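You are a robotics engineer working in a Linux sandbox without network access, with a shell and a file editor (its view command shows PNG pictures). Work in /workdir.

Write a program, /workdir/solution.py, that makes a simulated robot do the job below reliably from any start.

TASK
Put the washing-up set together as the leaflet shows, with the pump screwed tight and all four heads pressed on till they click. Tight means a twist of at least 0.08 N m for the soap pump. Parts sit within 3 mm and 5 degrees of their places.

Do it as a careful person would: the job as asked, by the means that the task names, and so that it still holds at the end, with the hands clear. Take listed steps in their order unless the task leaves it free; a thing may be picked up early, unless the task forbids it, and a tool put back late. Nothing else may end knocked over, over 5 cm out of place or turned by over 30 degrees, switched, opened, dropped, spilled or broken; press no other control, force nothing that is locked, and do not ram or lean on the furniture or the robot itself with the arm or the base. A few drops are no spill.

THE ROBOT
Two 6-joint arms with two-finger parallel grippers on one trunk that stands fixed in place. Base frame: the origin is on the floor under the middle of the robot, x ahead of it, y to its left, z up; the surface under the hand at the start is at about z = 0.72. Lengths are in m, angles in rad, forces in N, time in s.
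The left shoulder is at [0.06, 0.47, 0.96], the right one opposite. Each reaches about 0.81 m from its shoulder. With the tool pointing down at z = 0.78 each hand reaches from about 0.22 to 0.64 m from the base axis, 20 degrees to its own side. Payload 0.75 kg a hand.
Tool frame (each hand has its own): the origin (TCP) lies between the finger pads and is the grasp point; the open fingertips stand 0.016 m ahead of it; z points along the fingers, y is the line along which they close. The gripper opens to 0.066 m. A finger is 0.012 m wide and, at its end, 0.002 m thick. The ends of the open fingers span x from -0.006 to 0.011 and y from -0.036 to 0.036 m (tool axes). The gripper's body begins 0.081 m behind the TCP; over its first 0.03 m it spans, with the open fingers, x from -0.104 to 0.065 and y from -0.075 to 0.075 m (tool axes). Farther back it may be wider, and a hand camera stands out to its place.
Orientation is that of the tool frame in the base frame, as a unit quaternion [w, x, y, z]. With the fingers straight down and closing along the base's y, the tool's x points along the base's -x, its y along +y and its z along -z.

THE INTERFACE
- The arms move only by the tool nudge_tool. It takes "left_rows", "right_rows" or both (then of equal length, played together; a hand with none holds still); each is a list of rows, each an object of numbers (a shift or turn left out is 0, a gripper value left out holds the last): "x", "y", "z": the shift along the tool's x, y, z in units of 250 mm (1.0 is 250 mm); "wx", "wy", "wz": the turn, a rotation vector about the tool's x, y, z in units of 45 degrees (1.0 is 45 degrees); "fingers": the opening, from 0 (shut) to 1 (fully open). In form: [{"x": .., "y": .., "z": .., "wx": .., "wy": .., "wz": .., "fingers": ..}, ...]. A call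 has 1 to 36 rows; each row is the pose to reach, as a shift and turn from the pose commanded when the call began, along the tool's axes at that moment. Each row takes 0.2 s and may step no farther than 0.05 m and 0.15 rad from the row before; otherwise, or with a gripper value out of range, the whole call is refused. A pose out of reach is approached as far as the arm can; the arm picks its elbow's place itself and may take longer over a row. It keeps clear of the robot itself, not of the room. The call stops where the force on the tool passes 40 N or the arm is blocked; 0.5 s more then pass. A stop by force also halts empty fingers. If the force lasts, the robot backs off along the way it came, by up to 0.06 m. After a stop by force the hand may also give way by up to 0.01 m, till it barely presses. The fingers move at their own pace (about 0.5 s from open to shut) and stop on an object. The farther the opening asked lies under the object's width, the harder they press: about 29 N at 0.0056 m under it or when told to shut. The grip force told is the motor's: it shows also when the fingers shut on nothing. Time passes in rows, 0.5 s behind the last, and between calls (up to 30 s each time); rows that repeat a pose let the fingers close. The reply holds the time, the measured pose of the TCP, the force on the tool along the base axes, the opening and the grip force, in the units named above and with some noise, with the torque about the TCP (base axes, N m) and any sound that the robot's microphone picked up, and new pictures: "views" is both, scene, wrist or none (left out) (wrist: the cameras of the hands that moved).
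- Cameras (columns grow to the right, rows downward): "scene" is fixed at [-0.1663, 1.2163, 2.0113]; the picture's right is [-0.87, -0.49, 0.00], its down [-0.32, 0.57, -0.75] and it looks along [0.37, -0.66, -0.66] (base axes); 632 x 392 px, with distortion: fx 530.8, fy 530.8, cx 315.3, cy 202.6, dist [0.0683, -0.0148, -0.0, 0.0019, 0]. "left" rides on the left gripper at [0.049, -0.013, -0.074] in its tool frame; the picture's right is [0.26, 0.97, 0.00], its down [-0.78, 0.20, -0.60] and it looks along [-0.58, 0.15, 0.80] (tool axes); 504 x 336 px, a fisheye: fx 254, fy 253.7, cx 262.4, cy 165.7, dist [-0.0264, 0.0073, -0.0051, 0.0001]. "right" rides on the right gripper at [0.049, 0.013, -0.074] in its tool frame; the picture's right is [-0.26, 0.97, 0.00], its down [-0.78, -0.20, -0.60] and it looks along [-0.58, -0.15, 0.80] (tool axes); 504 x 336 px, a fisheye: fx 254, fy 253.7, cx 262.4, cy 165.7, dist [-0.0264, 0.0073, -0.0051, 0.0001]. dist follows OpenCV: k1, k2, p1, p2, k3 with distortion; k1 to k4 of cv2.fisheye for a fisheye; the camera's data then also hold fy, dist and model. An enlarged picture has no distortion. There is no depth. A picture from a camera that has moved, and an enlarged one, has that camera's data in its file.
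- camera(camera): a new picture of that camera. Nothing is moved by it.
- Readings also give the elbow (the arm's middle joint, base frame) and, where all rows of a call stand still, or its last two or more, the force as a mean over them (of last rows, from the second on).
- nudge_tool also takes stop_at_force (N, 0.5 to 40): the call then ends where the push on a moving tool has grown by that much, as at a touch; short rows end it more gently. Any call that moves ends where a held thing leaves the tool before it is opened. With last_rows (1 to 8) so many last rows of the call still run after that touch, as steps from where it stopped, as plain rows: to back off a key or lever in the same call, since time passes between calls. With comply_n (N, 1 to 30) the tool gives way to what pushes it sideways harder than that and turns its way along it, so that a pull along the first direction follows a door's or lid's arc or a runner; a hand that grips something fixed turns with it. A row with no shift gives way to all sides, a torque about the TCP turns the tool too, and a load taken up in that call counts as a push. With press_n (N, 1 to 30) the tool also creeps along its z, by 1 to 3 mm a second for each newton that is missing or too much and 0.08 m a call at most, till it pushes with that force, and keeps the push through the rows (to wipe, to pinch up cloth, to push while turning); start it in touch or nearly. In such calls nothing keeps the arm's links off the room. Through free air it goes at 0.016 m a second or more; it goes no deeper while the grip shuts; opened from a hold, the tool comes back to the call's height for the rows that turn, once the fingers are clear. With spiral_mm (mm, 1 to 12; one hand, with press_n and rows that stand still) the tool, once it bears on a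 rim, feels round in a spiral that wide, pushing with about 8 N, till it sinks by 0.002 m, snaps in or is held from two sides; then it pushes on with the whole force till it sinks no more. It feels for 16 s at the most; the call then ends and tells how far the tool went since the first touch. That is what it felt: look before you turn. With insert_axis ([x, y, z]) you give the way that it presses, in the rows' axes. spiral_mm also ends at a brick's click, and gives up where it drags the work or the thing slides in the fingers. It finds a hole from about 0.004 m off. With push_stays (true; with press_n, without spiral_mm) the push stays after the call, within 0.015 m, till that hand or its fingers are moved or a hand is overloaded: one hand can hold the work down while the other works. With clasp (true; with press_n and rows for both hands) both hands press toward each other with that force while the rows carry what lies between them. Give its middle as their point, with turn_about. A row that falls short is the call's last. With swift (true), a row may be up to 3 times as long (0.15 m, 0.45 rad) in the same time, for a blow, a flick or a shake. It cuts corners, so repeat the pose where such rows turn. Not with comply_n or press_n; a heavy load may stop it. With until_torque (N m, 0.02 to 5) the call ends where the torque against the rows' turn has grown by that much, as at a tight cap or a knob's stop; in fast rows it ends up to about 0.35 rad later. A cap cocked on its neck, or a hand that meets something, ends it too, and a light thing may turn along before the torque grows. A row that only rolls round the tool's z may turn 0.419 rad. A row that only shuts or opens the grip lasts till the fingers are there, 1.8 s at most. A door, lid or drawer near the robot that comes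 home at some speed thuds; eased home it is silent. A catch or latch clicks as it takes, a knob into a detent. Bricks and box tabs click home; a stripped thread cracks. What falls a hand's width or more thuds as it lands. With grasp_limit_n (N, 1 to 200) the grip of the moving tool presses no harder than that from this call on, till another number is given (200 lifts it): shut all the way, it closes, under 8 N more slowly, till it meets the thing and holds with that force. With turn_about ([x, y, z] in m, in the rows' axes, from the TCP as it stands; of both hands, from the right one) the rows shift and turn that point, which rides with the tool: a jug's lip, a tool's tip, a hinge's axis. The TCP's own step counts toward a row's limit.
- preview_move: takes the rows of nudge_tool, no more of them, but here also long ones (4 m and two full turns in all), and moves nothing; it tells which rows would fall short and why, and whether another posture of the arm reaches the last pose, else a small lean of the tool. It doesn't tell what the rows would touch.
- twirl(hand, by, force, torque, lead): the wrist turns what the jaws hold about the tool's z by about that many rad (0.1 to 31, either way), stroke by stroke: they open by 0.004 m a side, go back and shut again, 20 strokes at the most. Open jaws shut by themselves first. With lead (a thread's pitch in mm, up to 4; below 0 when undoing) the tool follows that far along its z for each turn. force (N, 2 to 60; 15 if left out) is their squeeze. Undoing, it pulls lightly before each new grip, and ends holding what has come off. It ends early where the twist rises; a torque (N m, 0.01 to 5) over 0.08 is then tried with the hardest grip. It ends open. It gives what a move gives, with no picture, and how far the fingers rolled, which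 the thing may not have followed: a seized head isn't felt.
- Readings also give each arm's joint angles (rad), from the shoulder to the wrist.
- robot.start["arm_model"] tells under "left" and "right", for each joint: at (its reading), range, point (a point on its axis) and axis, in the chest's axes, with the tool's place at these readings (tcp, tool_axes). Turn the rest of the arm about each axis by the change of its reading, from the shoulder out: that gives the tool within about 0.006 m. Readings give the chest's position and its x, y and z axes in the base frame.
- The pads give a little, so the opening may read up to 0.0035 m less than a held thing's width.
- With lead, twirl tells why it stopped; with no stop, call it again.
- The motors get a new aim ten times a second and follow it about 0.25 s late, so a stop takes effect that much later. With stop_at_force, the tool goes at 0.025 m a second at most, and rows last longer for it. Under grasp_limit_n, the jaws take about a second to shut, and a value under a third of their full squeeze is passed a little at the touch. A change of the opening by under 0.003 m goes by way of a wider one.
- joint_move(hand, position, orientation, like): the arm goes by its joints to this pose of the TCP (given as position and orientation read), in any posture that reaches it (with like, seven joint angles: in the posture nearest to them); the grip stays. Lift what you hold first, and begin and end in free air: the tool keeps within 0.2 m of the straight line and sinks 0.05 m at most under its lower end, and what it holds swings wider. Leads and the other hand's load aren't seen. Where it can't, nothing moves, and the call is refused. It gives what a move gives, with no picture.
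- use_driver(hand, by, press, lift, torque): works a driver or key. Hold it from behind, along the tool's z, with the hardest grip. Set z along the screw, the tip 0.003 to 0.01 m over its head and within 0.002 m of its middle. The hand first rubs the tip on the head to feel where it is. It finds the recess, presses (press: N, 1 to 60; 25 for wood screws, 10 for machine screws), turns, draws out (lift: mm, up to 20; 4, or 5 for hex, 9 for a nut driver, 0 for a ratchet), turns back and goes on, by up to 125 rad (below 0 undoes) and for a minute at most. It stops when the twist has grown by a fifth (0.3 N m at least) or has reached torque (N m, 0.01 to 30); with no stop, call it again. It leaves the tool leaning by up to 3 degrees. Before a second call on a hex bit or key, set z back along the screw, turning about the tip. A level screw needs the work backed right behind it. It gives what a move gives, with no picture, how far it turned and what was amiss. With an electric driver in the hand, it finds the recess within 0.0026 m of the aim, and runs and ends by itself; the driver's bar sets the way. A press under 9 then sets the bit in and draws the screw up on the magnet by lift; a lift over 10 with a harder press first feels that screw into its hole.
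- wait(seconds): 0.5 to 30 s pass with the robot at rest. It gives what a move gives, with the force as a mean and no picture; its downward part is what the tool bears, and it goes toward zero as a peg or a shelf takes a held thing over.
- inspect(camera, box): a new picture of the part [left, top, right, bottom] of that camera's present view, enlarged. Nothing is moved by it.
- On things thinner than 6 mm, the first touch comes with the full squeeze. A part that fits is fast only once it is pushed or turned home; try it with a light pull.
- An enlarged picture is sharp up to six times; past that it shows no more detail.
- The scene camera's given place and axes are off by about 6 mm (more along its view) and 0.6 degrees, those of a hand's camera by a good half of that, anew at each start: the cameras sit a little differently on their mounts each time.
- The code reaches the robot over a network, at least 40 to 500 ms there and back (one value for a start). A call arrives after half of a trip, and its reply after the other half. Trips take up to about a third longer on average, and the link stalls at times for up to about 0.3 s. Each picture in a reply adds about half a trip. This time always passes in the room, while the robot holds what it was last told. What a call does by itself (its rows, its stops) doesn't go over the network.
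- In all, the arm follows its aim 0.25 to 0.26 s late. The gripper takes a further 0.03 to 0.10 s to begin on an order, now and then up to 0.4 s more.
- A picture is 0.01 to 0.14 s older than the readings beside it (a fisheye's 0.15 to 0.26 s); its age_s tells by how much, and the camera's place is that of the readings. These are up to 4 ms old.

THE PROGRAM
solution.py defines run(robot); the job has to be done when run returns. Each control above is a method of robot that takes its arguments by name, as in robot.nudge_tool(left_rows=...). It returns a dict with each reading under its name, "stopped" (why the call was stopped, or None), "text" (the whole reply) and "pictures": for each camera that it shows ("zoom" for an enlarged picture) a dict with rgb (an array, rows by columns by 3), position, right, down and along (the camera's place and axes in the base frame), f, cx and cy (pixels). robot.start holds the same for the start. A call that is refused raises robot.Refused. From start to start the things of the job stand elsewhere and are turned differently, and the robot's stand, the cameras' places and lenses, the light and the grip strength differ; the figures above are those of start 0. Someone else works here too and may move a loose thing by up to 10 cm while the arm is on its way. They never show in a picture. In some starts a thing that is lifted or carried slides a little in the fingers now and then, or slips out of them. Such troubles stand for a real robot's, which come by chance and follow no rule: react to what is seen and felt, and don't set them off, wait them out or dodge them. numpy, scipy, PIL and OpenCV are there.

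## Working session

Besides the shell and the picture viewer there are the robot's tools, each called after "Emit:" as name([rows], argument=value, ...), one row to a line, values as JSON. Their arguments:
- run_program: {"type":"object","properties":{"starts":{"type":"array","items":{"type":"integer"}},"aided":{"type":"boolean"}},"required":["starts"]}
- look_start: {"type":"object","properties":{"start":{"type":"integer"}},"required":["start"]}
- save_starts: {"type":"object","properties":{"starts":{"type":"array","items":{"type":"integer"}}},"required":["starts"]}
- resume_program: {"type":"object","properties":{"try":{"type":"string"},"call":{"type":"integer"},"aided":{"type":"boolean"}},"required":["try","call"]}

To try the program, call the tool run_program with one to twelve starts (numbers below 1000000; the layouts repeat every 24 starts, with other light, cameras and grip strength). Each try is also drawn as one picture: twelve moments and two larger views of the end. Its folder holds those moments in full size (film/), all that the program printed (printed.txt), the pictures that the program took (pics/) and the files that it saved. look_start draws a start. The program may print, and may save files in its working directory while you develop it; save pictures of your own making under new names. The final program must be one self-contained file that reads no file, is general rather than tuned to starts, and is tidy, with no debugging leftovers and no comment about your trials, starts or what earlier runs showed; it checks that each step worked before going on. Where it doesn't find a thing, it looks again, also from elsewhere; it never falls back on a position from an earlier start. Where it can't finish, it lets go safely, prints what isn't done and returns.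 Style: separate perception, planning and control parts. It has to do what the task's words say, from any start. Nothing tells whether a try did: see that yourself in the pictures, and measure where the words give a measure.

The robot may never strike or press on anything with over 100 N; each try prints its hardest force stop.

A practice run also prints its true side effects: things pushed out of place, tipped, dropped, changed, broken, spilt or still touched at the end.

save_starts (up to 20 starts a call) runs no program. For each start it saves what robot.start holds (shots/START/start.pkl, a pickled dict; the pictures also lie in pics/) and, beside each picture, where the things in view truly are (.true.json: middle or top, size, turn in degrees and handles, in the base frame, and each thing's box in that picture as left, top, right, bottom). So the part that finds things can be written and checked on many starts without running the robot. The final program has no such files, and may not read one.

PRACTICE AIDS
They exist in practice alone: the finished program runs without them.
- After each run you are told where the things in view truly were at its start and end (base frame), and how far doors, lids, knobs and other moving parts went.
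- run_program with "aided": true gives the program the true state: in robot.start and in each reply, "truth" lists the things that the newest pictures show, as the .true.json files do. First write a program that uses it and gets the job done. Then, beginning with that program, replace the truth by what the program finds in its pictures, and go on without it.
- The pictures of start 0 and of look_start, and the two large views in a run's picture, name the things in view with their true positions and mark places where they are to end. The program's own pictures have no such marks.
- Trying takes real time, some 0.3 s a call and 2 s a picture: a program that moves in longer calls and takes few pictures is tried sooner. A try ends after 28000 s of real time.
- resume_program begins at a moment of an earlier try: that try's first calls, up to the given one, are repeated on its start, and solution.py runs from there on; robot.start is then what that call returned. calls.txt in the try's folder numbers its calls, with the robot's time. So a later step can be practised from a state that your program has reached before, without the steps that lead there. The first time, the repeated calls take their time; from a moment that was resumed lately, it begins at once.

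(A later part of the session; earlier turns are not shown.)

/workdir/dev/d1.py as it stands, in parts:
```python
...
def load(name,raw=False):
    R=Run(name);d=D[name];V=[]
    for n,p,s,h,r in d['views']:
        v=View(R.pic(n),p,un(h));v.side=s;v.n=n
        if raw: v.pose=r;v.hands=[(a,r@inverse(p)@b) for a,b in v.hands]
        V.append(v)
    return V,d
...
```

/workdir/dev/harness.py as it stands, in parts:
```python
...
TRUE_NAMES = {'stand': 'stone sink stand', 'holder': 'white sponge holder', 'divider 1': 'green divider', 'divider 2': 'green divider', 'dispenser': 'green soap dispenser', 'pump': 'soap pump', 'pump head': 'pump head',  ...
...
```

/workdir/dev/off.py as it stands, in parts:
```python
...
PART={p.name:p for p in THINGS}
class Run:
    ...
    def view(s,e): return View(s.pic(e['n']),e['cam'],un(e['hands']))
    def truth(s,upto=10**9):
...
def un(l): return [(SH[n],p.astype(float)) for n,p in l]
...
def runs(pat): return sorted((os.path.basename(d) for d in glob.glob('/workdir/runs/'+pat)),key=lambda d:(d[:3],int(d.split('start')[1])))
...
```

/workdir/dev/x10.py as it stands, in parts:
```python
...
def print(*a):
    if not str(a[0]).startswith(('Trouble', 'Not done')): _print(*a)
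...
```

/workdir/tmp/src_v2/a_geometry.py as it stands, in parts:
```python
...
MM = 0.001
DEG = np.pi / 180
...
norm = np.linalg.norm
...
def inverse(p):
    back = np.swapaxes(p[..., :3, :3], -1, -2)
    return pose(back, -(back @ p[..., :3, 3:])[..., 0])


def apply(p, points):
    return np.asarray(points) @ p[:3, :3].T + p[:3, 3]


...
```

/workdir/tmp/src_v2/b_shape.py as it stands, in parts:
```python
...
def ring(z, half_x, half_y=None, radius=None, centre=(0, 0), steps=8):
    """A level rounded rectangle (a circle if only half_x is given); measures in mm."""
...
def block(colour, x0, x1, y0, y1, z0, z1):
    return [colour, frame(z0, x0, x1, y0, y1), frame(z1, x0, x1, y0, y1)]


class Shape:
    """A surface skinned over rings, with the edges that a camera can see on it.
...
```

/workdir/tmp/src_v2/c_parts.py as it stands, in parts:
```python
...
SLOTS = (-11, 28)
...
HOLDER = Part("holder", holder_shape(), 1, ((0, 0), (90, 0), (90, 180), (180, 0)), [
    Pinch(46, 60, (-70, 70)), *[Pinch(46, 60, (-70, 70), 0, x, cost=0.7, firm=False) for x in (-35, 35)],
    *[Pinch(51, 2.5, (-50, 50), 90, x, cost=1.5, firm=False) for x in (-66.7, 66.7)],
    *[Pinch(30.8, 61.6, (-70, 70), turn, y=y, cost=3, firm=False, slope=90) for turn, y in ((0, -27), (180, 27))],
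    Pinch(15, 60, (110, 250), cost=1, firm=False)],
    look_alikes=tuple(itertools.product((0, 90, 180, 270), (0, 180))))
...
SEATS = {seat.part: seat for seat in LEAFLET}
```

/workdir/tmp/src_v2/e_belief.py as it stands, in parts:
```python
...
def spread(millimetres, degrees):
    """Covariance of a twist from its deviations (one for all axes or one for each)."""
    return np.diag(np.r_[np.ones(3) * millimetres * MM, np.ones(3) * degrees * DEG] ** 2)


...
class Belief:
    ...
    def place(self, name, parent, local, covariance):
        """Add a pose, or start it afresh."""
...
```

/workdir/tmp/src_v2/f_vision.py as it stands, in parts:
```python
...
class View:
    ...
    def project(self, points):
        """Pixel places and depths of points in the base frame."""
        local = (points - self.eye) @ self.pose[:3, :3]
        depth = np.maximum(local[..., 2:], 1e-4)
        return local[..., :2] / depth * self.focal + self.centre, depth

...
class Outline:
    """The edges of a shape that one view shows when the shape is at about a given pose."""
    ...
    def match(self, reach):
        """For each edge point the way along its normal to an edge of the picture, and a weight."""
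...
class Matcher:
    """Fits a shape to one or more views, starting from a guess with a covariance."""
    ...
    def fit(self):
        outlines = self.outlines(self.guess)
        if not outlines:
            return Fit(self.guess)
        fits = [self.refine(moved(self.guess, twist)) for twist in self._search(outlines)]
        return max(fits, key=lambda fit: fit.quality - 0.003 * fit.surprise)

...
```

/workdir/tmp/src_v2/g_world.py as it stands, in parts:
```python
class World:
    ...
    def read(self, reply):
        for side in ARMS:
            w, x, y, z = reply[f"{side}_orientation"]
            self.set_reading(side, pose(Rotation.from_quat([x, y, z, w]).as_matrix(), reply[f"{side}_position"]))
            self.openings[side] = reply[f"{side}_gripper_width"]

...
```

View /workdir/tmp/a.png

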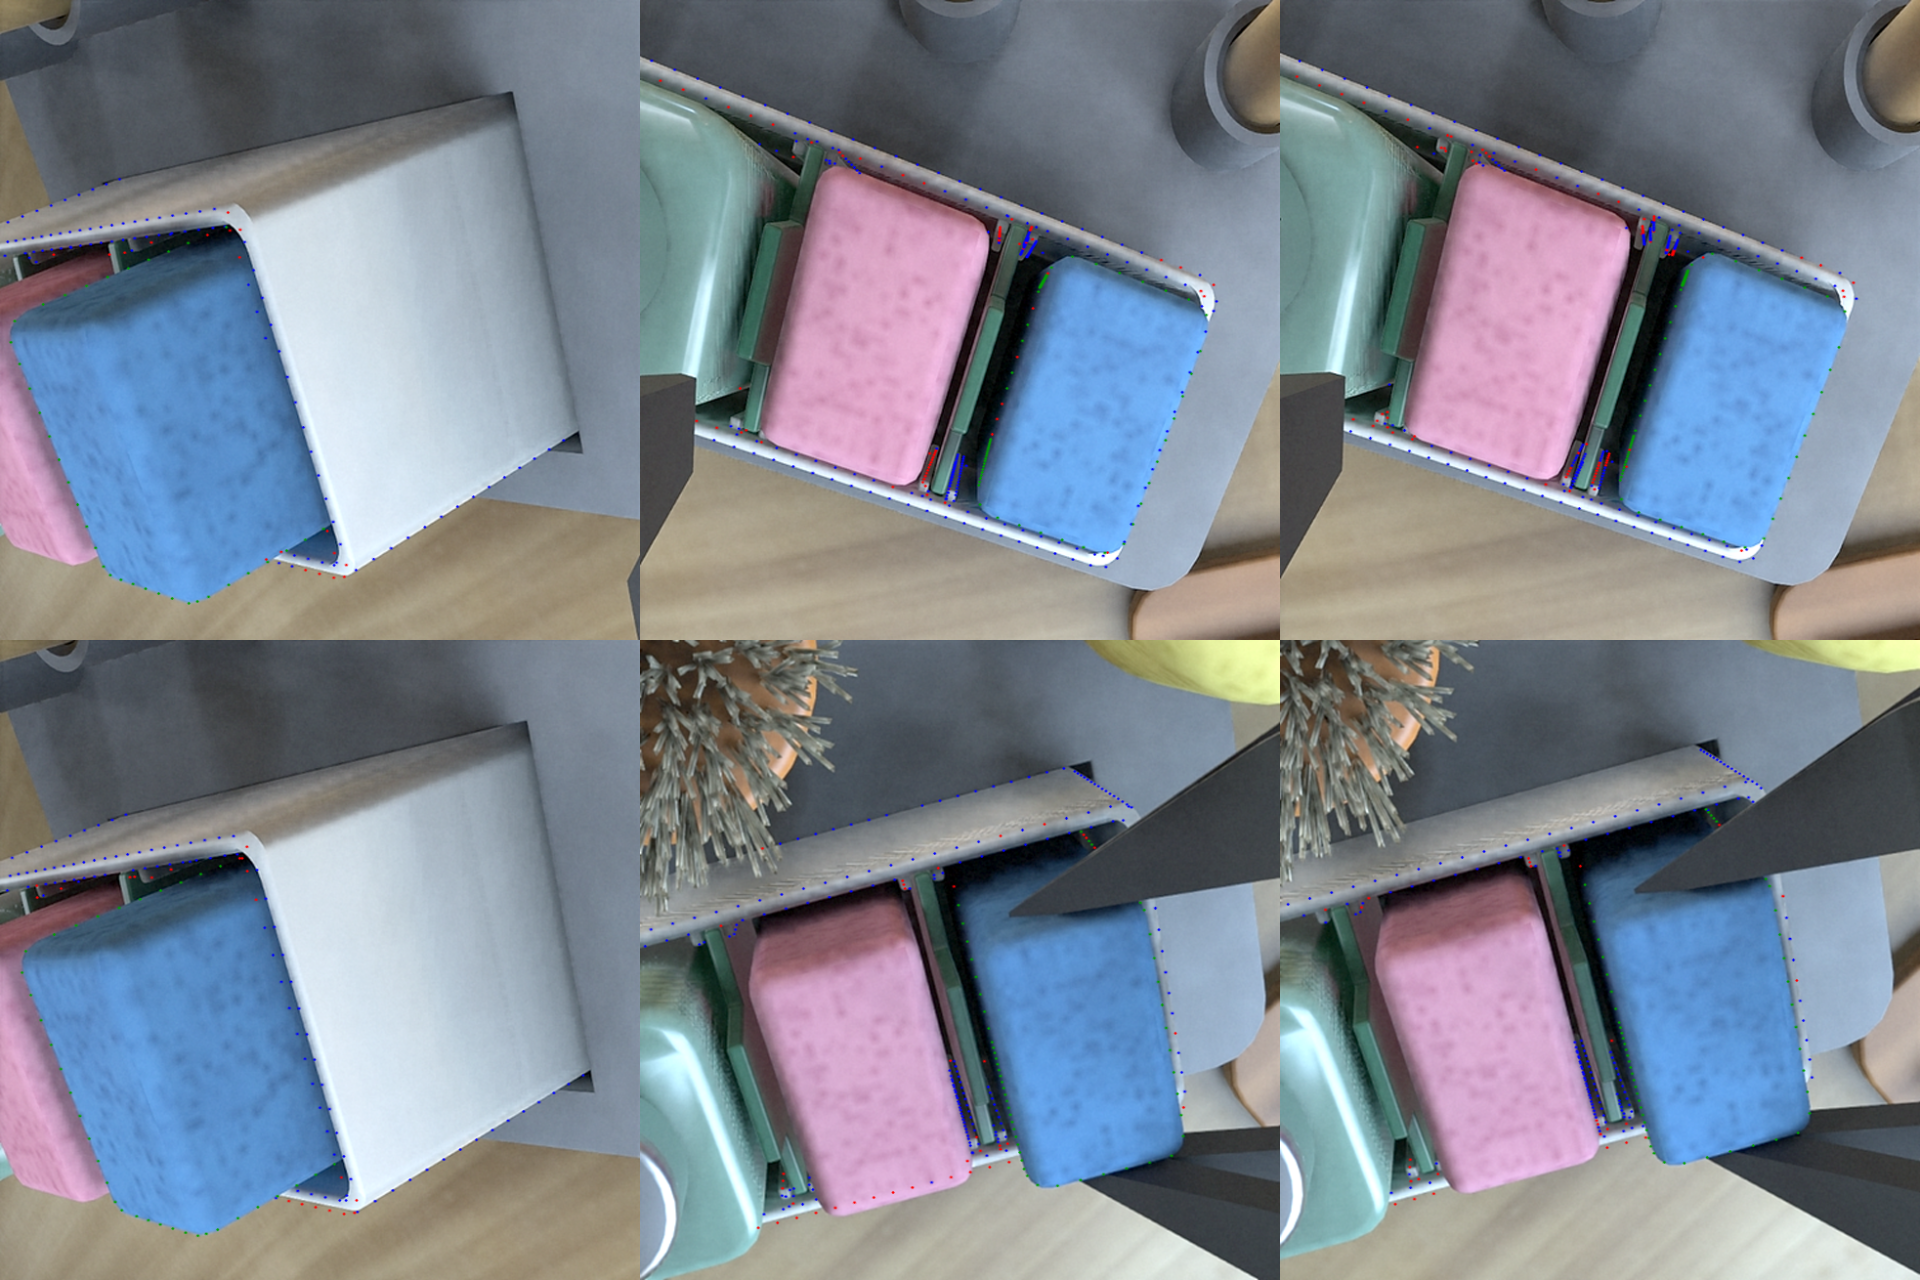

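```bash
cd /workdir && cat dev/harness.py | head -70; cat > tmp/t2.py <<'E'
exec(open('/workdir/dev/off.py').read())
import re
rows=[]
for rn in runs('050_*')+runs('053_*'):
    R=Run(rn);out=[]
    txt=open(R.dir+'/notes.txt').read() if os.path.exists(R.dir+'/notes.txt') else open(R.dir+'/printed.txt').read()
    for m in re.finditer(r'\[(\d+)\] (CHECK|FITTED) (blue block|pink block|dispenser) (?:\d )?\[([^\]]*)\]',txt):
        n=int(m[1]);T=R.truth(n);part=PART[m[3]]
        h=T[TRUE_NAMES['holder']][0];p=T[TRUE_NAMES[m[3]]][0];s=T[TRUE_NAMES['stand']][0]
        d=(np.array(p['centre'])-h['centre'])[:2]/MM;y=h['yaw']*DEG;e=np.array([np.cos(y),np.sin(y)])
        pl=SEATS[part].place[0]
        if d@e*pl<0: e=-e
        tx=d@e-pl;est=np.array(m[4].split(),float)
        out.append(f"{m[3][0]}{est[0]-tx:+.1f}");rows.append((m[3],est[0]-tx))
    print(rn,' '.join(out))
for k in ('blue block','pink block','dispenser'):
    a=np.array([r[1] for r in rows if r[0]==k]);print(k,len(a),a.mean().round(2),a.std().round(2),(abs(a)>1.7).sum())
E
cat n.sh; python tmp/t2.py
```

```text
# ---------------------------------------------------------------- dev harness
import pickle, time, traceback, copy
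cv2.setNumThreads(1)
np.set_printoptions(precision=2, suppress=True, linewidth=200)
LOG = []; NOTES = []; T0 = time.time()
def note(*a):
    NOTES.append(f"[{REC.n if 'REC' in globals() else 0}] " + ' '.join(str(np.round(x, 2)) if isinstance(x, (float, np.floating, np.ndarray)) else str(x) for x in a))
def tw(t): return np.r_[t[:3] / MM, t[3:] / DEG]
class Recorder:
    def __init__(s, robot):
        s.robot = robot; s.start = robot.start; s.Refused = robot.Refused; s.n = 0; s.truth = {}; s.spent = 0
        s.keep('start', {}, robot.start)
    def keep(s, name, kw, r):
        r2 = dict(r); r2['pictures'] = {k: {a: b for a, b in p.items() if a != 'rgb'} for k, p in (r.get('pictures') or {}).items()}
        LOG.append(('call', s.n, name, kw, r2))
        seen = {}
        for t in r.get('truth') or []: seen.setdefault(t['name'], []).append(t)
        for k, v in seen.items():
            if len(v) >= len(s.truth.get(k, [])): s.truth[k] = v
        extra = [l for l in r.get('text', '').split('\n') if l and not l.startswith(('stops so', 'hardest press', 'left_', 'right_', 'time_s', 'chest', 'left joints', 'right joints'))]
        if name not in ('inspect', 'start') and (extra or r.get('stopped')): note('TEXT', name, r.get('stopped'), extra)
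    def __getattr__(s, name):
        def call(**kw):
            t = time.time(); r = getattr(s.robot, name)(**kw); s.spent += time.time() - t
            s.n += 1; s.keep(name, kw, r); return r
        return call
SHAPE_NAMES = {id(p.shape): p.name for p in THINGS}
SHAPE_NAMES.update({id(FINGERS[1]): 'f+', id(FINGERS[-1]): 'f-', id(OPEN_FINGERTIPS): 'tips', **{id(a.body): s for s, a in ARMS.items()}})
def named(l): return [(SHAPE_NAMES[id(s)], p.astype(np.float32)) for s, p in l]
_follow = Eyes.follow
def follow(self, view, name, shape, blockers, *a, **k):
    b = self.world.belief
    e = dict(n=REC.n, name=name, shape=SHAPE_NAMES[id(shape)], cam=view.pose, guess=b.pose(name), cov=b.doubt(name, 'picture'), hands=named(view.hands), blockers=named(blockers), side=b.nodes['picture'].parent.split()[0])
    fit = _follow(self, view, name, shape, blockers, *a, **k)
    e.update(pose=fit.pose, q=fit.quality, after=b.pose(name), cam2=view.pose, joints=dict(self.world.joints), info=fit.information, twist=fit.twist); LOG.append(('fit', e))
    note('  see', e['side'][0], name, 'q', fit.quality, 'sur', fit.surprise, 'd', tw(twist_between(e['guess'], fit.pose)), 'sd', tw(np.sqrt(np.diag(e['cov']))).round(1))
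    return fit
Eyes.follow = follow
TRUE_NAMES = {'stand': 'stone sink stand', 'holder': 'white sponge holder', 'divider 1': 'green divider', 'divider 2': 'green divider', 'dispenser': 'green soap dispenser', 'pump': 'soap pump', 'pump head': 'pump head', 'blue block': 'blue scouring block', 'pink block': 'pink sponge block', 'teal head': 'teal bottle brush head', 'orange head': 'orange pot brush head', 'purple head': 'purple sponge head', 'beech board': 'beech drying board', 'walnut board': 'walnut drying board', **{c + ' handle': c + ' tipped brush handle' for c in SOCKETS}}
def true_entry(part, truth=None):
    l = sorted((truth or REC.truth).get(TRUE_NAMES[part.name], []), key=lambda t: t['centre'][0])
    return (l[-1] if part.name == 'divider 2' else l[0]) if l else None
def true_upright(part):
    t = true_entry(part)
    if 'board' in part.name: return shift(*t['centre'][:2], TABLE)
    P = pose(rot_z(t['yaw'] * DEG), t['centre']) @ shift(*-part.shape.middle)
    if part is STAND: P[2, 3] = TABLE
    return P
def run(robot):
    global REC
    REC = Recorder(robot)
    try: main(REC)
    except Exception: note(traceback.format_exc()); print(traceback.format_exc()[-200:])
    finally:
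        pickle.dump(LOG, open('log.pkl', 'wb')); open('notes.txt', 'w').write('\n'.join(NOTES) + '\n')
        print('calls', REC.n, 'real', round(time.time() - T0), 'in calls', round(REC.spent), 'cpu', round(time.process_time()), 'MB', __import__('resource').getrusage(0).ru_maxrss // 1024)
#!/bin/bash
# n.sh RUN lo hi [grep -v pattern]
awk -v lo=$2 -v hi=$3 '{n=substr($1,2)+0; if ($1 ~ /^\[/ && n>=lo && n<=hi) print}' /workdir/runs/$1/notes.txt | grep -v "${4:-^$}" | sed 's/ sd \[.*//; s/  */ /g; s/\[ /[/g; s/ \]/]/g' | cut -c1-${5:-170}
050_start44 d-0.8 d+0.8 d+0.8 d+1.1 d+0.8 d+0.6 d-0.2 d-0.1 b-0.0 p-0.3 d-0.3 b-0.1 p-0.0 d-0.3 b-0.2 p-0.1
050_start45 
050_start46 d-0.3 d+1.0 d+0.8 d-0.1 d+0.6 b+0.9 p+2.0 p+0.1 d+0.0 b+1.1 p+0.8 d-0.2 b+1.8 p+0.5
050_start47 d-0.4 d-0.6 d-0.5 d-0.2 d+0.2 b+0.5 p+0.3 p+0.4 p+0.5 p+0.4 p+0.4 d+0.3 b+0.2 p+0.4 d+0.2 b+0.2 p+0.4
050_start68 d+0.5 d+0.4 d+0.3 d+0.2 d+0.3 b+0.1 p-0.4 d+0.5 b-0.0 p+0.1 d+0.4 b-0.3 p+0.4
050_start69 d-0.5 d+0.7 d+0.7 d+0.3 d+0.2 b+1.0 p+0.1 d-1.4 b+0.5 p+3.8 p+0.3 d+0.7 b+0.5 p-0.5
050_start70 d-0.5 d-0.2 d-0.2 d+0.6 d-0.2 d+0.0 d+0.0 b+0.8 p+0.1 d+0.9 b+0.5 p-0.1 d+0.7 b+0.6 p-0.1
050_start71 d-0.8 d+0.7 d+0.7 d+0.2 d+0.8 d+0.9 d+1.0 b+0.3 p+0.7 d+0.7 b+0.1 p+0.4 d+0.8 b-1.2 b-0.6 p+0.6
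050_start96 d-0.5 d+0.2 d+0.1 d+0.5 d+0.4 d+0.3 d-0.0 d-0.0 d+0.0 d-0.1 d-0.2 b+0.5 p-0.0 d-0.1 b+0.1 p-0.0 d-0.2 b-0.1 p-0.4
050_start97 d-0.5 d-1.2 d-1.3 d-0.6 d+0.0 d-0.2 b+1.0 p+0.5 d-0.7 b+1.0 p+0.2 d-0.1 b+1.0 p+0.0
050_start98 d-0.4 d-0.2 d-0.1 d-0.1 d+0.1 d+0.0 d+0.2 b+0.2 p+1.0 d+0.1 b+0.2 p+0.7 d+0.1 b+0.1 p+1.4
050_start99 d-0.2 d-0.7 d-0.5 d-0.3 d+0.9 b+1.0 p+0.6 d-0.0 b+0.8 p+0.3 d+0.5 b+0.8 p+0.6
053_start100 d+0.4 d+0.0 d+0.0 d+0.0 d+0.0 d+0.2 d+0.5 b+0.3 p+0.1 d+0.2 b+1.2 p+0.3 d-0.3 b+2.2 b+2.1 b+0.9 p-0.3
053_start101 d-0.1 d-0.1 d-0.3 d-0.5 d-0.2 b-0.5 p-0.5 d-0.4 b-0.4 p-0.2 d+0.9 b-0.5 p-0.2
053_start102 d-0.1 d+0.4 d+0.4 d+0.4 d+0.2 b+0.2 p+0.5 d+0.0 b+0.1 p+0.3 d-0.6 b+0.0 p+0.4
053_start103 d-0.5 d-0.4 d-0.4 d-0.1 d-0.2 d+0.2 d-0.5 b-0.6 p+0.1 d-0.2 b-0.6 p+0.3 d-0.1 b-0.2 p+0.3
053_start104 d+0.3 d+0.2 d+0.2 d-0.6 d-0.3 b+0.0 p-0.1 d+0.6 b-0.2 p+0.1 d+0.6 b+0.1 p+0.1
053_start105 d-0.4 d+0.5 d+0.4 d-0.9 d-0.6 b-0.1 p+0.2 d-0.4 b-0.1 p+0.2 d-0.6 b-0.2 p+0.1
053_start106 d+0.3 d+0.2 d+0.2 d-0.0 d+0.2 b-0.0 p+0.1 d+0.3 b-0.1 p-0.1 d+0.3 b+0.6 p-0.1
053_start107 d-0.4 d-0.4 d-0.4 d+0.0 d-0.3 b-0.2 p-0.4 d-0.1 b-0.1 p-0.1 d-0.3 b+0.1 p-0.2
053_start108 d+0.7 d+0.9 d+0.7 d+0.1 d-0.1 b-0.2 p+0.3 d-0.1 b-0.4 p+0.3 d+1.3 d-0.1 b+0.3 p+0.5
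053_start109 d-0.8 d-0.2 d-0.2 d-0.8 d+0.4 d+0.2 b-0.5 p-0.3 d-0.2 b-0.7 p-0.9 d-0.8 b-0.8 p-1.4
053_start110 d-0.5 d+0.3 d+0.3 d-0.3 d+0.0 b+0.7 p+0.4 d-0.1 b+0.3 p+0.4 d-0.1 b+0.0 p+0.6
053_start111 d-0.5 d-0.3 d+0.4 d+0.6 d-0.1 d-0.2 d+0.3 d+0.7 d+0.3 b+1.2 p+0.2 d+0.3 b+1.0 p+0.4 d+0.3 b+1.0 p-0.4
blue block 72 0.27 0.65 3
pink block 75 0.22 0.62 2
dispenser 187 0.05 0.48 0
```

```bash
cd /workdir && sed -n 1,59p src/b_shape.py; cat > tmp/t3.py <<'E'
exec(open('/workdir/dev/off.py').read())
import collections
S=collections.defaultdict(list);sh=HOLDER.shape
P=sh.edge_points/MM
outer=(np.abs(P[:,0])>66)|(np.abs(P[:,1])>28)
rib=(np.abs(P[:,1])<27.6)&(np.abs(P[:,0])<40)&(P[:,2]<61.3)&((P[:,2]>3.9)|(np.abs(P[:,1])<27.4))
top=P[:,2]>61.5;vert=np.abs(sh.edge_steps[:,2])>1e-5
kind=np.where(rib,'rib',np.where(top,np.where(outer,'top-out','top-in'),np.where(vert,'vert',np.where(outer,'bot-out','bot-in'))))
data=[]
for rn in runs('050_*')+runs('053_*'):
    R=Run(rn)
    F=[e for e in R.fits if e['name']=='holder' and any(b[0]=='divider 2' and norm(b[1][:2,3]-e['pose'][:2,3])<.04 and abs(b[1][2,3]-e['pose'][2,3])<.01 for b in e['blockers'])]
    for e in F[::4]:
        v=R.view(e);o=Outline(v,sh,e['pose'],un(e['blockers']))
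        if not len(o.index): continue
        d,w=o.match(3);eye=apply(inverse(e['pose']),v.eye)
        fr=(np.sum(sh.edge_normals[:,o.index]*(eye-sh.edge_points[o.index]),axis=2)>0).all(0)
        for k in set(kind[o.index]):
            for c in (0,1):
                m=(kind[o.index]==k)&(fr==c)
                if m.any(): S[k,c].append(((w*o.lengths)[m].sum(),o.lengths[m].sum()))
for k,v in sorted(S.items()): v=np.array(v);print(k,len(v),round(v[:,1].sum()/1000),(v[:,0].sum()/v[:,1].sum()).round(2))
E
python tmp/t3.py
```

```text
# ======================================================================================
# Models: the shapes of the parts and of the hands
# ======================================================================================

def ring(z, half_x, half_y=None, radius=None, centre=(0, 0), steps=8):
    """A level rounded rectangle (a circle if only half_x is given); measures in mm."""
    half_y = half_x if half_y is None else half_y
    radius = half_x - 0.002 if radius is None else radius
    points = []
    for quarter, (sx, sy) in enumerate(((1, 1), (-1, 1), (-1, -1), (1, -1))):
        for a in (quarter + np.linspace(0, 1, steps + 1)) * np.pi / 2:
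            points.append((centre[0] + sx * (half_x - radius) + radius * np.cos(a),
                           centre[1] + sy * (half_y - radius) + radius * np.sin(a), z))
    return np.array(points) * MM


def frame(z, x0, x1, y0, y1):
    """A level rectangle; measures in mm."""
    return np.array([(x1, y1, z), (x0, y1, z), (x0, y0, z), (x1, y0, z)]) * MM


def turned(*profile, centre=(0, 0)):
    """Rings of a turned piece from (radius, height) pairs; a word sets the colour."""
    return [p if isinstance(p, str) else ring(p[1], p[0], centre=centre) for p in profile]


def block(colour, x0, x1, y0, y1, z0, z1):
    return [colour, frame(z0, x0, x1, y0, y1), frame(z1, x0, x1, y0, y1)]


class Shape:
    """A surface skinned over rings, with the edges that a camera can see on it.

    Each piece is a list of rings, with colour names between them, closed at both ends.
    """

    CREASE = np.cos(40 * DEG)

    def __init__(self, *pieces, spacing=2 * MM):
        quads, colours, edges = [], [], []
        for piece in pieces:
            self._skin(piece, quads, colours, edges)
        self.quads, self.colours = np.array(quads), np.array(colours)
        cross = np.cross(self.quads[:, 2] - self.quads[:, 0], self.quads[:, 3] - self.quads[:, 1])
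        self.normals, self.areas = unit(cross), norm(cross, axis=1) / 2
        self._sample_edges(edges, spacing)
        real = self.areas > 1e-10
        self.quads, self.colours = self.quads[real], self.colours[real]
        self.normals, self.areas = self.normals[real], self.areas[real]
        self.corners = np.unique(self.quads.reshape(-1, 3).round(6), axis=0)
        self.middle = (self.corners.min(axis=0) + self.corners.max(axis=0)) / 2
        self.radius = norm(self.corners - self.middle, axis=1).max()

    @staticmethod
    def _skin(piece, quads, colours, edges):
        rings, bands = [], []
        for item in piece:
            if isinstance(item, str):
                colour = item
(np.str_('bot-in'), 1) 86 14 0.37
(np.str_('bot-out'), 0) 56 11 0.85
(np.str_('rib'), 0) 266 67 0.51
(np.str_('rib'), 1) 264 29 0.51
(np.str_('top-in'), 0) 253 112 0.84
(np.str_('top-in'), 1) 266 52 0.68
(np.str_('top-out'), 0) 266 63 0.79
(np.str_('top-out'), 1) 252 116 0.5
(np.str_('vert'), 0) 252 48 0.82
```

```bash
cd /workdir && grep -n "DIVIDERS\|SLOTS" src/*.py | head; cat > tmp/t4.py <<'E'
exec(open('/workdir/dev/off.py').read())
def pieces(div):
    box = ["white"] + [ring(z, 68 - d, 30 - d, 4 - d, steps=4) for z, d in ((0, 0), (61.6, 0), (61.6, 2.5), (3.8, 2.5))]
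    ribs = [block("white", *sorted((x + a * 2, x + a * 3.6)), *sorted((b * 27.5, b * 25.3)), 3.8, 61) for x in SLOTS for a in (-1, 1) for b in (-1, 1)]
    half = [(26.4, 0), (26.4, 59), (12.8, 59), (11, 78)]
    outline = half + [(-x, z) for x, z in reversed(half)]
    dv=[["green"] + [np.array([(s-y, x, z+3.8) for x, z in outline]) * MM for y in (1.5, -1.5)] for s in SLOTS]
    return [box,*ribs]+(dv if div else [])
def make(div,dull):
    sh=Shape(*pieces(div));P=sh.edge_points/MM
    if dull: sh.edge_marked&=~(((np.abs(P[:,0])>66)|(np.abs(P[:,1])>28))&(P[:,2]>61.5))
    return sh
V={'A':make(0,0),'B':make(0,1),'C':make(1,0),'D':make(1,1)}
rng=np.random.default_rng(0);out=[]
k=int(sys.argv[1])
for rn in (runs('050_*')+runs('053_*'))[k::2]:
    R=Run(rn)
    F=[e for e in R.fits if e['name']=='holder' and any(b[0]=='divider 2' and norm(b[1][:2,3]-e['pose'][:2,3])<.04 and abs(b[1][2,3]-e['pose'][2,3])<.006 for b in e['blockers'])]
    F=[e for e in F if np.sqrt(np.trace(e['cov'][:3,:3]))>1.5*MM]
    for e in F[-16:]:
        v=R.view(e);o=Outline(v,HOLDER.shape,e['pose'],un(e['blockers']))
        if o.lengths.sum()<100: continue
        ref=v.project(apply(e['pose'],o.points))[0];row={}
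        for nm,sh in V.items():
            B=un([b for b in e['blockers'] if nm in 'AB' or not b[0].startswith('divider')])
            f=Matcher([v],sh,e['guess'],e['cov']+spread(1.5,.5),B).fit()
            row[nm]=(norm((v.project(apply(f.pose,o.points))[0]-ref).mean(0))/o.scale/MM,f.quality,f.pose)
        out.append((rn,e['n'],row))
pickle.dump(out,open(f'tmp/t4_{k}.pkl','wb'))
E
time (python tmp/t4.py 0 & python tmp/t4.py 1; wait); cat > tmp/t5.py <<'E'
import pickle,numpy as np
O=pickle.load(open('tmp/t4_0.pkl','rb'))+pickle.load(open('tmp/t4_1.pkl','rb'))
print(len(O),{k:(sum(r[2][k][0]>1 for r in O),np.mean([r[2][k][1] for r in O]).round(2)) for k in O[0][2]})
for rn,n,r in O:
    if max(v[0] for v in r.values())>1.2: print(rn,n,' '.join(f'{k} {v[0]:.1f} q{v[1]:.2f}' for k,v in r.items()))
E
python tmp/t5.py | head -60
```

```text
src/c_parts.py:6:SLOTS = (-11, 28)
src/c_parts.py:51:            for x in SLOTS for a in (-1, 1) for b in (-1, 1)]
src/c_parts.py:185:DIVIDERS = [Part(f"divider {n}", divider_shape(), 2, ((90, 0), (0, 0)), [
src/c_parts.py:213:LOOSE = [DISPENSER, *BLOCKS.values(), *DIVIDERS, HOLDER, HANDLES["teal"], HANDLES["purple"], HEADS["purple"],
src/c_parts.py:243:    *[Seat(divider, HOLDER, (x, 0, 3.8), (58,), 0.5, 90) for divider, x in zip(DIVIDERS, SLOTS)],
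src/m_hands.py:84:        racked = part in DIVIDERS and world.pose(part)[2, 2] > 0.9 and part not in world.riders(HOLDER)
52 {'A': (np.int64(5), np.float64(0.72)), 'B': (np.int64(7), np.float64(0.78)), 'C': (np.int64(5), np.float64(0.7)), 'D': (np.int64(7), np.float64(0.75))}
050_start68 487 A 1.2 q0.75 B 1.1 q0.86 C 1.1 q0.71 D 1.0 q0.79
053_start100 1100 A 1.3 q0.62 B 1.4 q0.87 C 0.8 q0.53 D 1.4 q0.75
053_start109 674 A 1.6 q0.73 B 1.9 q0.70 C 1.8 q0.73 D 1.8 q0.72
053_start109 706 A 0.6 q0.66 B 2.0 q0.76 C 2.0 q0.61 D 2.0 q0.73
053_start109 986 A 2.0 q0.65 B 2.0 q0.74 C 1.7 q0.64 D 1.8 q0.68
real	0m8.971s
user	0m15.704s
sys	0m0.437s
```

```bash
cd /workdir && grep -E "^\[(109[0-9]|110[0-9])\] +see . holder" runs/053_start100/notes.txt | cut -c1-170; grep -E "see . holder" runs/053_start100/notes.txt | awk '{n=substr($1,2)+0; if (n>700 && n<1098) print}' | cut -c1-150; sed -i 's/^    F=\[e for e in F if np.sqrt.*$//; s/F\[-16:\]/F[-30:]/' tmp/t4.py; time (python tmp/t4.py 0 & python tmp/t4.py 1; wait); python tmp/t5.py | head -70
```

```text
[1098]   see r holder q 0.69 sur 2.73 d [ 2.36  2.01 -9.15 -1.78  3.05 -0.16] sd [0.6 0.6 0.4 0.1 0.1 0.2]
[1100]   see r holder q 0.61 sur 1.87 d [-1.   -2.47  7.32 -0.49 -4.03  1.59] sd [1.  0.9 1.  0.4 0.5 0.2]
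[1103]   see l holder q 0.7 sur 2.0 d [-1.2   0.95 -0.68  3.39  0.87 -1.33] sd [1.  1.  0.8 0.3 0.3 0.3]
[1105]   see l holder q 0.62 sur 3.89 d [ 0.28  1.19  1.11 -0.23  0.07 -0.08] sd [0.7 1.  0.8 0.4 0.2 0.2]
[1107]   see l holder q 0.59 sur 3.39 d [-0.39 -0.22  0.14 -0.07  0.03 -0.04] sd [0.3 0.3 0.5 0.2 0.2 0.1]
[1109]   see l holder q 0.68 sur 2.93 d [-0.02 -0.91 -0.12 -0.09  0.07  0.08] sd [0.6 0.6 0.6 0.2 0.2 0.1]
[721]   see r holder q 0.75 sur 1.56 d [ 0.98  0.21  0.08 -0.14 -0.3   0.15] sd [0.8 0.8 0.8 1.  1.  1. ]
[724]   see r holder q 0.79 sur 12.55 d [ 0.76 -0.4  -1.46 -0.32  0.12 -0.38] sd [0.9 1.  0.8 0.3 0.3 0.3]
[739]   see r holder q 0.63 sur 8.56 d [ 0.3   0.59  0.03 -0.13 -0.04 -0.02] sd [0.5 0.4 0.4 0.2 0.2 0.1]
[744]   see l holder q 0.62 sur 8.22 d [-0.61 -1.04  0.68 -0.22  0.01  0.09] sd [0.5 0.5 0.4 0.2 0.2 0.1]
[745]   see r holder q 0.63 sur 3.79 d [ 0.26  0.26  0.05 -0.07 -0.03 -0.04] sd [0.4 0.3 0.3 0.1 0.2 0.1]
[767]   see l holder q 0.75 sur 1.33 d [-0.13 -0.17 -0.58  0.85 -0.16  0.12] sd [0.9 0.9 0.9 1.  1.  1. ]
[769]   see l holder q 0.77 sur 2.43 d [-0.2   0.15  0.1  -0.35  0.18 -0.02] sd [0.8 0.8 0.7 0.3 0.3 0.2]
[782]   see l holder q 0.74 sur 0.74 d [ 0.01 -0.    0.16 -0.08  0.07 -0.06] sd [0.4 0.4 0.4 0.2 0.2 0.2]
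[799]   see l holder q 0.71 sur 1.93 d [-0.05 -0.09 -0.45  0.05 -0.01  0.05] sd [0.4 0.4 0.4 0.1 0.2 0.1]
[805]   see l holder q 0.77 sur 0.82 d [-0.01 -0.04 -0.29  0.03  0.01  0.04] sd [0.4 0.4 0.4 0.1 0.1 0.1]
[806]   see r holder q 0.7 sur 0.38 d [-0.06 -0.11 -0.03 -0.02 -0.02  0.07] sd [0.4 0.5 0.5 0.2 0.2 0.1]
[809]   see r holder q 0.62 sur 1.44 d [-0.09  0.33 -0.48  0.07  0.05  0.04] sd [0.5 0.5 0.5 0.2 0.2 0.1]
[811]   see r holder q 0.66 sur 0.57 d [ 0.1  -0.03 -0.07 -0.06  0.05 -0.03] sd [0.5 0.5 0.5 0.1 0.2 0.1]
[814]   see l holder q 0.69 sur 6.15 d [-0.33 -0.68  0.95 -0.07  0.01 -0.02] sd [0.5 0.5 0.5 0.1 0.1 0.1]
[816]   see l holder q 0.68 sur 0.67 d [-0.22  0.13  0.12 -0.03  0.03 -0.05] sd [0.5 0.5 0.4 0.1 0.1 0.1]
[818]   see l holder q 0.74 sur 0.84 d [ 0.24  0.05 -0.2  -0.02 -0.04  0.02] sd [0.4 0.4 0.4 0.1 0.1 0.1]
[820]   see l holder q 0.6 sur 2.17 d [-0.   -0.17 -0.35 -0.11 -0.05  0.03] sd [0.5 0.5 0.4 0.1 0.1 0.1]
690 {'A': (np.int64(63), np.float64(0.69)), 'B': (np.int64(58), np.float64(0.79)), 'C': (np.int64(44), np.float64(0.69)), 'D': (np.int64(51), np.float64(0.75))}
050_start44 587 A 2.6 q0.72 B 0.1 q0.81 C 0.1 q0.69 D 0.1 q0.75
050_start44 636 A 2.3 q0.52 B 1.0 q0.72 C 0.1 q0.55 D 0.9 q0.72
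050_start44 685 A 1.3 q0.57 B 0.0 q0.81 C 1.1 q0.55 D 0.1 q0.78
050_start44 691 A 2.2 q0.57 B 0.0 q0.81 C 1.1 q0.55 D 0.1 q0.77
050_start44 694 A 1.7 q0.59 B 1.7 q0.82 C 1.7 q0.65 D 1.7 q0.79
050_start46 693 A 0.1 q0.68 B 1.7 q0.86 C 0.1 q0.65 D 1.7 q0.82
050_start46 703 A 2.7 q0.62 B 2.7 q0.68 C 2.9 q0.60 D 2.9 q0.65
050_start46 704 A 0.0 q0.66 B 1.8 q0.86 C 0.0 q0.63 D 1.9 q0.81
050_start46 724 A 1.2 q0.65 B 0.3 q0.69 C 0.5 q0.64 D 0.4 q0.69
050_start68 469 A 1.8 q0.59 B 1.3 q0.76 C 0.7 q0.62 D 1.1 q0.73
050_start68 487 A 1.2 q0.75 B 1.1 q0.86 C 1.1 q0.71 D 1.0 q0.79
050_start68 649 A 1.3 q0.55 B 1.2 q0.83 C 1.2 q0.56 D 1.2 q0.73
050_start68 908 A 2.2 q0.58 B 0.1 q0.92 C 0.1 q0.66 D 0.1 q0.81
050_start68 912 A 1.1 q0.45 B 1.2 q0.82 C 2.4 q0.46 D 1.1 q0.70
050_start70 623 A 1.5 q0.70 B 1.5 q0.70 C 0.1 q0.69 D 0.1 q0.69
050_start70 658 A 1.9 q0.68 B 2.2 q0.84 C 0.8 q0.66 D 0.2 q0.81
050_start70 760 A 1.8 q0.65 B 0.4 q0.67 C 0.2 q0.62 D 0.2 q0.66
050_start96 710 A 0.3 q0.67 B 0.1 q0.81 C 1.8 q0.65 D 1.4 q0.67
050_start96 791 A 0.1 q0.66 B 1.4 q0.76 C 0.2 q0.71 D 0.4 q0.82
050_start98 587 A 0.0 q0.59 B 0.1 q0.78 C 1.3 q0.53 D 0.1 q0.73
050_start98 710 A 0.0 q0.64 B 2.1 q0.81 C 2.1 q0.61 D 2.1 q0.79
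050_start98 997 A 0.5 q0.64 B 1.9 q0.81 C 1.8 q0.66 D 1.9 q0.81
053_start100 814 A 1.5 q0.72 B 1.4 q0.83 C 1.5 q0.70 D 1.5 q0.79
053_start100 1100 A 1.3 q0.62 B 1.4 q0.87 C 0.8 q0.53 D 1.4 q0.75
053_start100 1124 A 1.3 q0.69 B 2.5 q0.56 C 0.5 q0.68 D 0.9 q0.67
053_start102 706 A 0.1 q0.82 B 0.0 q0.80 C 0.8 q0.72 D 1.3 q0.67
053_start102 1014 A 0.3 q0.58 B 1.8 q0.64 C 0.4 q0.57 D 1.8 q0.62
053_start104 695 A 0.1 q0.68 B 2.2 q0.84 C 2.2 q0.64 D 2.2 q0.80
053_start104 993 A 0.0 q0.62 B 0.1 q0.78 C 1.5 q0.57 D 0.1 q0.70
053_start104 995 A 0.0 q0.59 B 0.1 q0.78 C 1.6 q0.62 D 0.1 q0.78
053_start108 690 A 1.7 q0.54 B 1.7 q0.54 C 0.1 q0.58 D 0.1 q0.58
053_start108 757 A 0.2 q0.65 B 1.7 q0.75 C 0.7 q0.65 D 1.6 q0.77
053_start108 759 A 0.1 q0.68 B 1.8 q0.84 C 0.1 q0.67 D 1.8 q0.79
053_start108 1023 A 0.7 q0.55 B 2.5 q0.77 C 2.6 q0.62 D 2.5 q0.71
053_start108 1034 A 1.8 q0.66 B 0.1 q0.77 C 0.2 q0.73 D 0.2 q0.78
053_start110 554 A 1.2 q0.68 B 0.1 q0.68 C 0.1 q0.65 D 0.1 q0.70
053_start110 710 A 1.2 q0.75 B 0.0 q0.83 C 0.1 q0.73 D 0.1 q0.75
053_start110 743 A 1.4 q0.63 B 0.5 q0.79 C 1.3 q0.60 D 0.4 q0.74
050_start47 829 A 2.1 q0.67 B 0.1 q0.86 C 0.1 q0.63 D 0.1 q0.81
050_start69 650 A 1.3 q0.71 B 0.1 q0.88 C 0.1 q0.72 D 0.2 q0.81
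050_start69 738 A 1.6 q0.61 B 1.6 q0.78 C 1.7 q0.68 D 1.7 q0.79
050_start69 741 A 2.2 q0.59 B 2.2 q0.72 C 2.7 q0.62 D 2.7 q0.70
050_start69 754 A 2.0 q0.61 B 1.3 q0.85 C 2.1 q0.55 D 1.4 q0.74
050_start69 1023 A 1.3 q0.65 B 0.1 q0.88 C 0.2 q0.69 D 0.1 q0.85
050_start71 662 A 0.1 q0.57 B 0.1 q0.57 C 1.3 q0.60 D 1.3 q0.60
050_start71 837 A 2.1 q0.67 B 0.1 q0.86 C 0.1 q0.64 D 0.1 q0.84
050_start71 842 A 0.3 q0.55 B 1.4 q0.79 C 0.5 q0.48 D 1.4 q0.76
050_start71 844 A 1.4 q0.50 B 1.6 q0.77 C 0.2 q0.63 D 1.6 q0.76
050_start71 1139 A 0.3 q0.63 B 1.7 q0.87 C 0.3 q0.66 D 1.7 q0.84
050_start71 1146 A 0.2 q0.51 B 0.5 q0.76 C 1.6 q0.54 D 1.6 q0.73
050_start71 1150 A 0.6 q0.62 B 1.2 q0.71 C 1.4 q0.65 D 1.4 q0.76
050_start99 680 A 0.6 q0.71 B 2.2 q0.74 C 2.2 q0.69 D 2.3 q0.74
050_start99 710 A 1.6 q0.62 B 1.6 q0.81 C 1.7 q0.60 D 1.9 q0.71
050_start99 989 A 1.4 q0.60 B 0.1 q0.75 C 0.2 q0.59 D 0.1 q0.72
053_start101 722 A 1.2 q0.65 B 0.4 q0.73 C 0.6 q0.65 D 0.7 q0.72
053_start101 1055 A 3.2 q0.58 B 2.0 q0.78 C 2.0 q0.66 D 2.3 q0.76
053_start101 1066 A 1.7 q0.63 B 0.1 q0.81 C 0.0 q0.68 D 0.1 q0.81
053_start103 637 A 1.3 q0.64 B 0.1 q0.68 C 1.3 q0.64 D 0.1 q0.68
053_start103 663 A 0.7 q0.85 B 1.3 q0.83 C 0.1 q0.78 D 0.2 q0.77
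053_start103 682 A 1.3 q0.80 B 1.3 q0.84 C 0.1 q0.69 D 0.2 q0.70
053_start103 691 A 1.3 q0.83 B 1.3 q0.87 C 0.1 q0.73 D 0.2 q0.73
053_start103 744 A 1.9 q0.80 B 1.9 q0.80 C 0.2 q0.73 D 0.2 q0.73
053_start105 728 A 1.4 q0.73 B 0.2 q0.78 C 0.1 q0.72 D 0.1 q0.78
053_start105 748 A 2.0 q0.52 B 0.2 q0.65 C 0.2 q0.57 D 0.2 q0.64
053_start105 758 A 1.7 q0.55 B 0.2 q0.63 C 0.2 q0.57 D 0.2 q0.62
053_start107 583 A 1.2 q0.57 B 0.1 q0.75 C 0.3 q0.57 D 0.3 q0.66
053_start107 712 A 1.4 q0.72 B 1.0 q0.81 C 0.4 q0.74 D 1.2 q0.79
053_start107 750 A 1.4 q0.65 B 0.0 q0.74 C 1.3 q0.66 D 0.0 q0.73
053_start107 756 A 2.9 q0.63 B 0.6 q0.79 C 0.1 q0.58 D 0.1 q0.75
real	1m25.727s
user	2m38.827s
sys	0m4.569s
```

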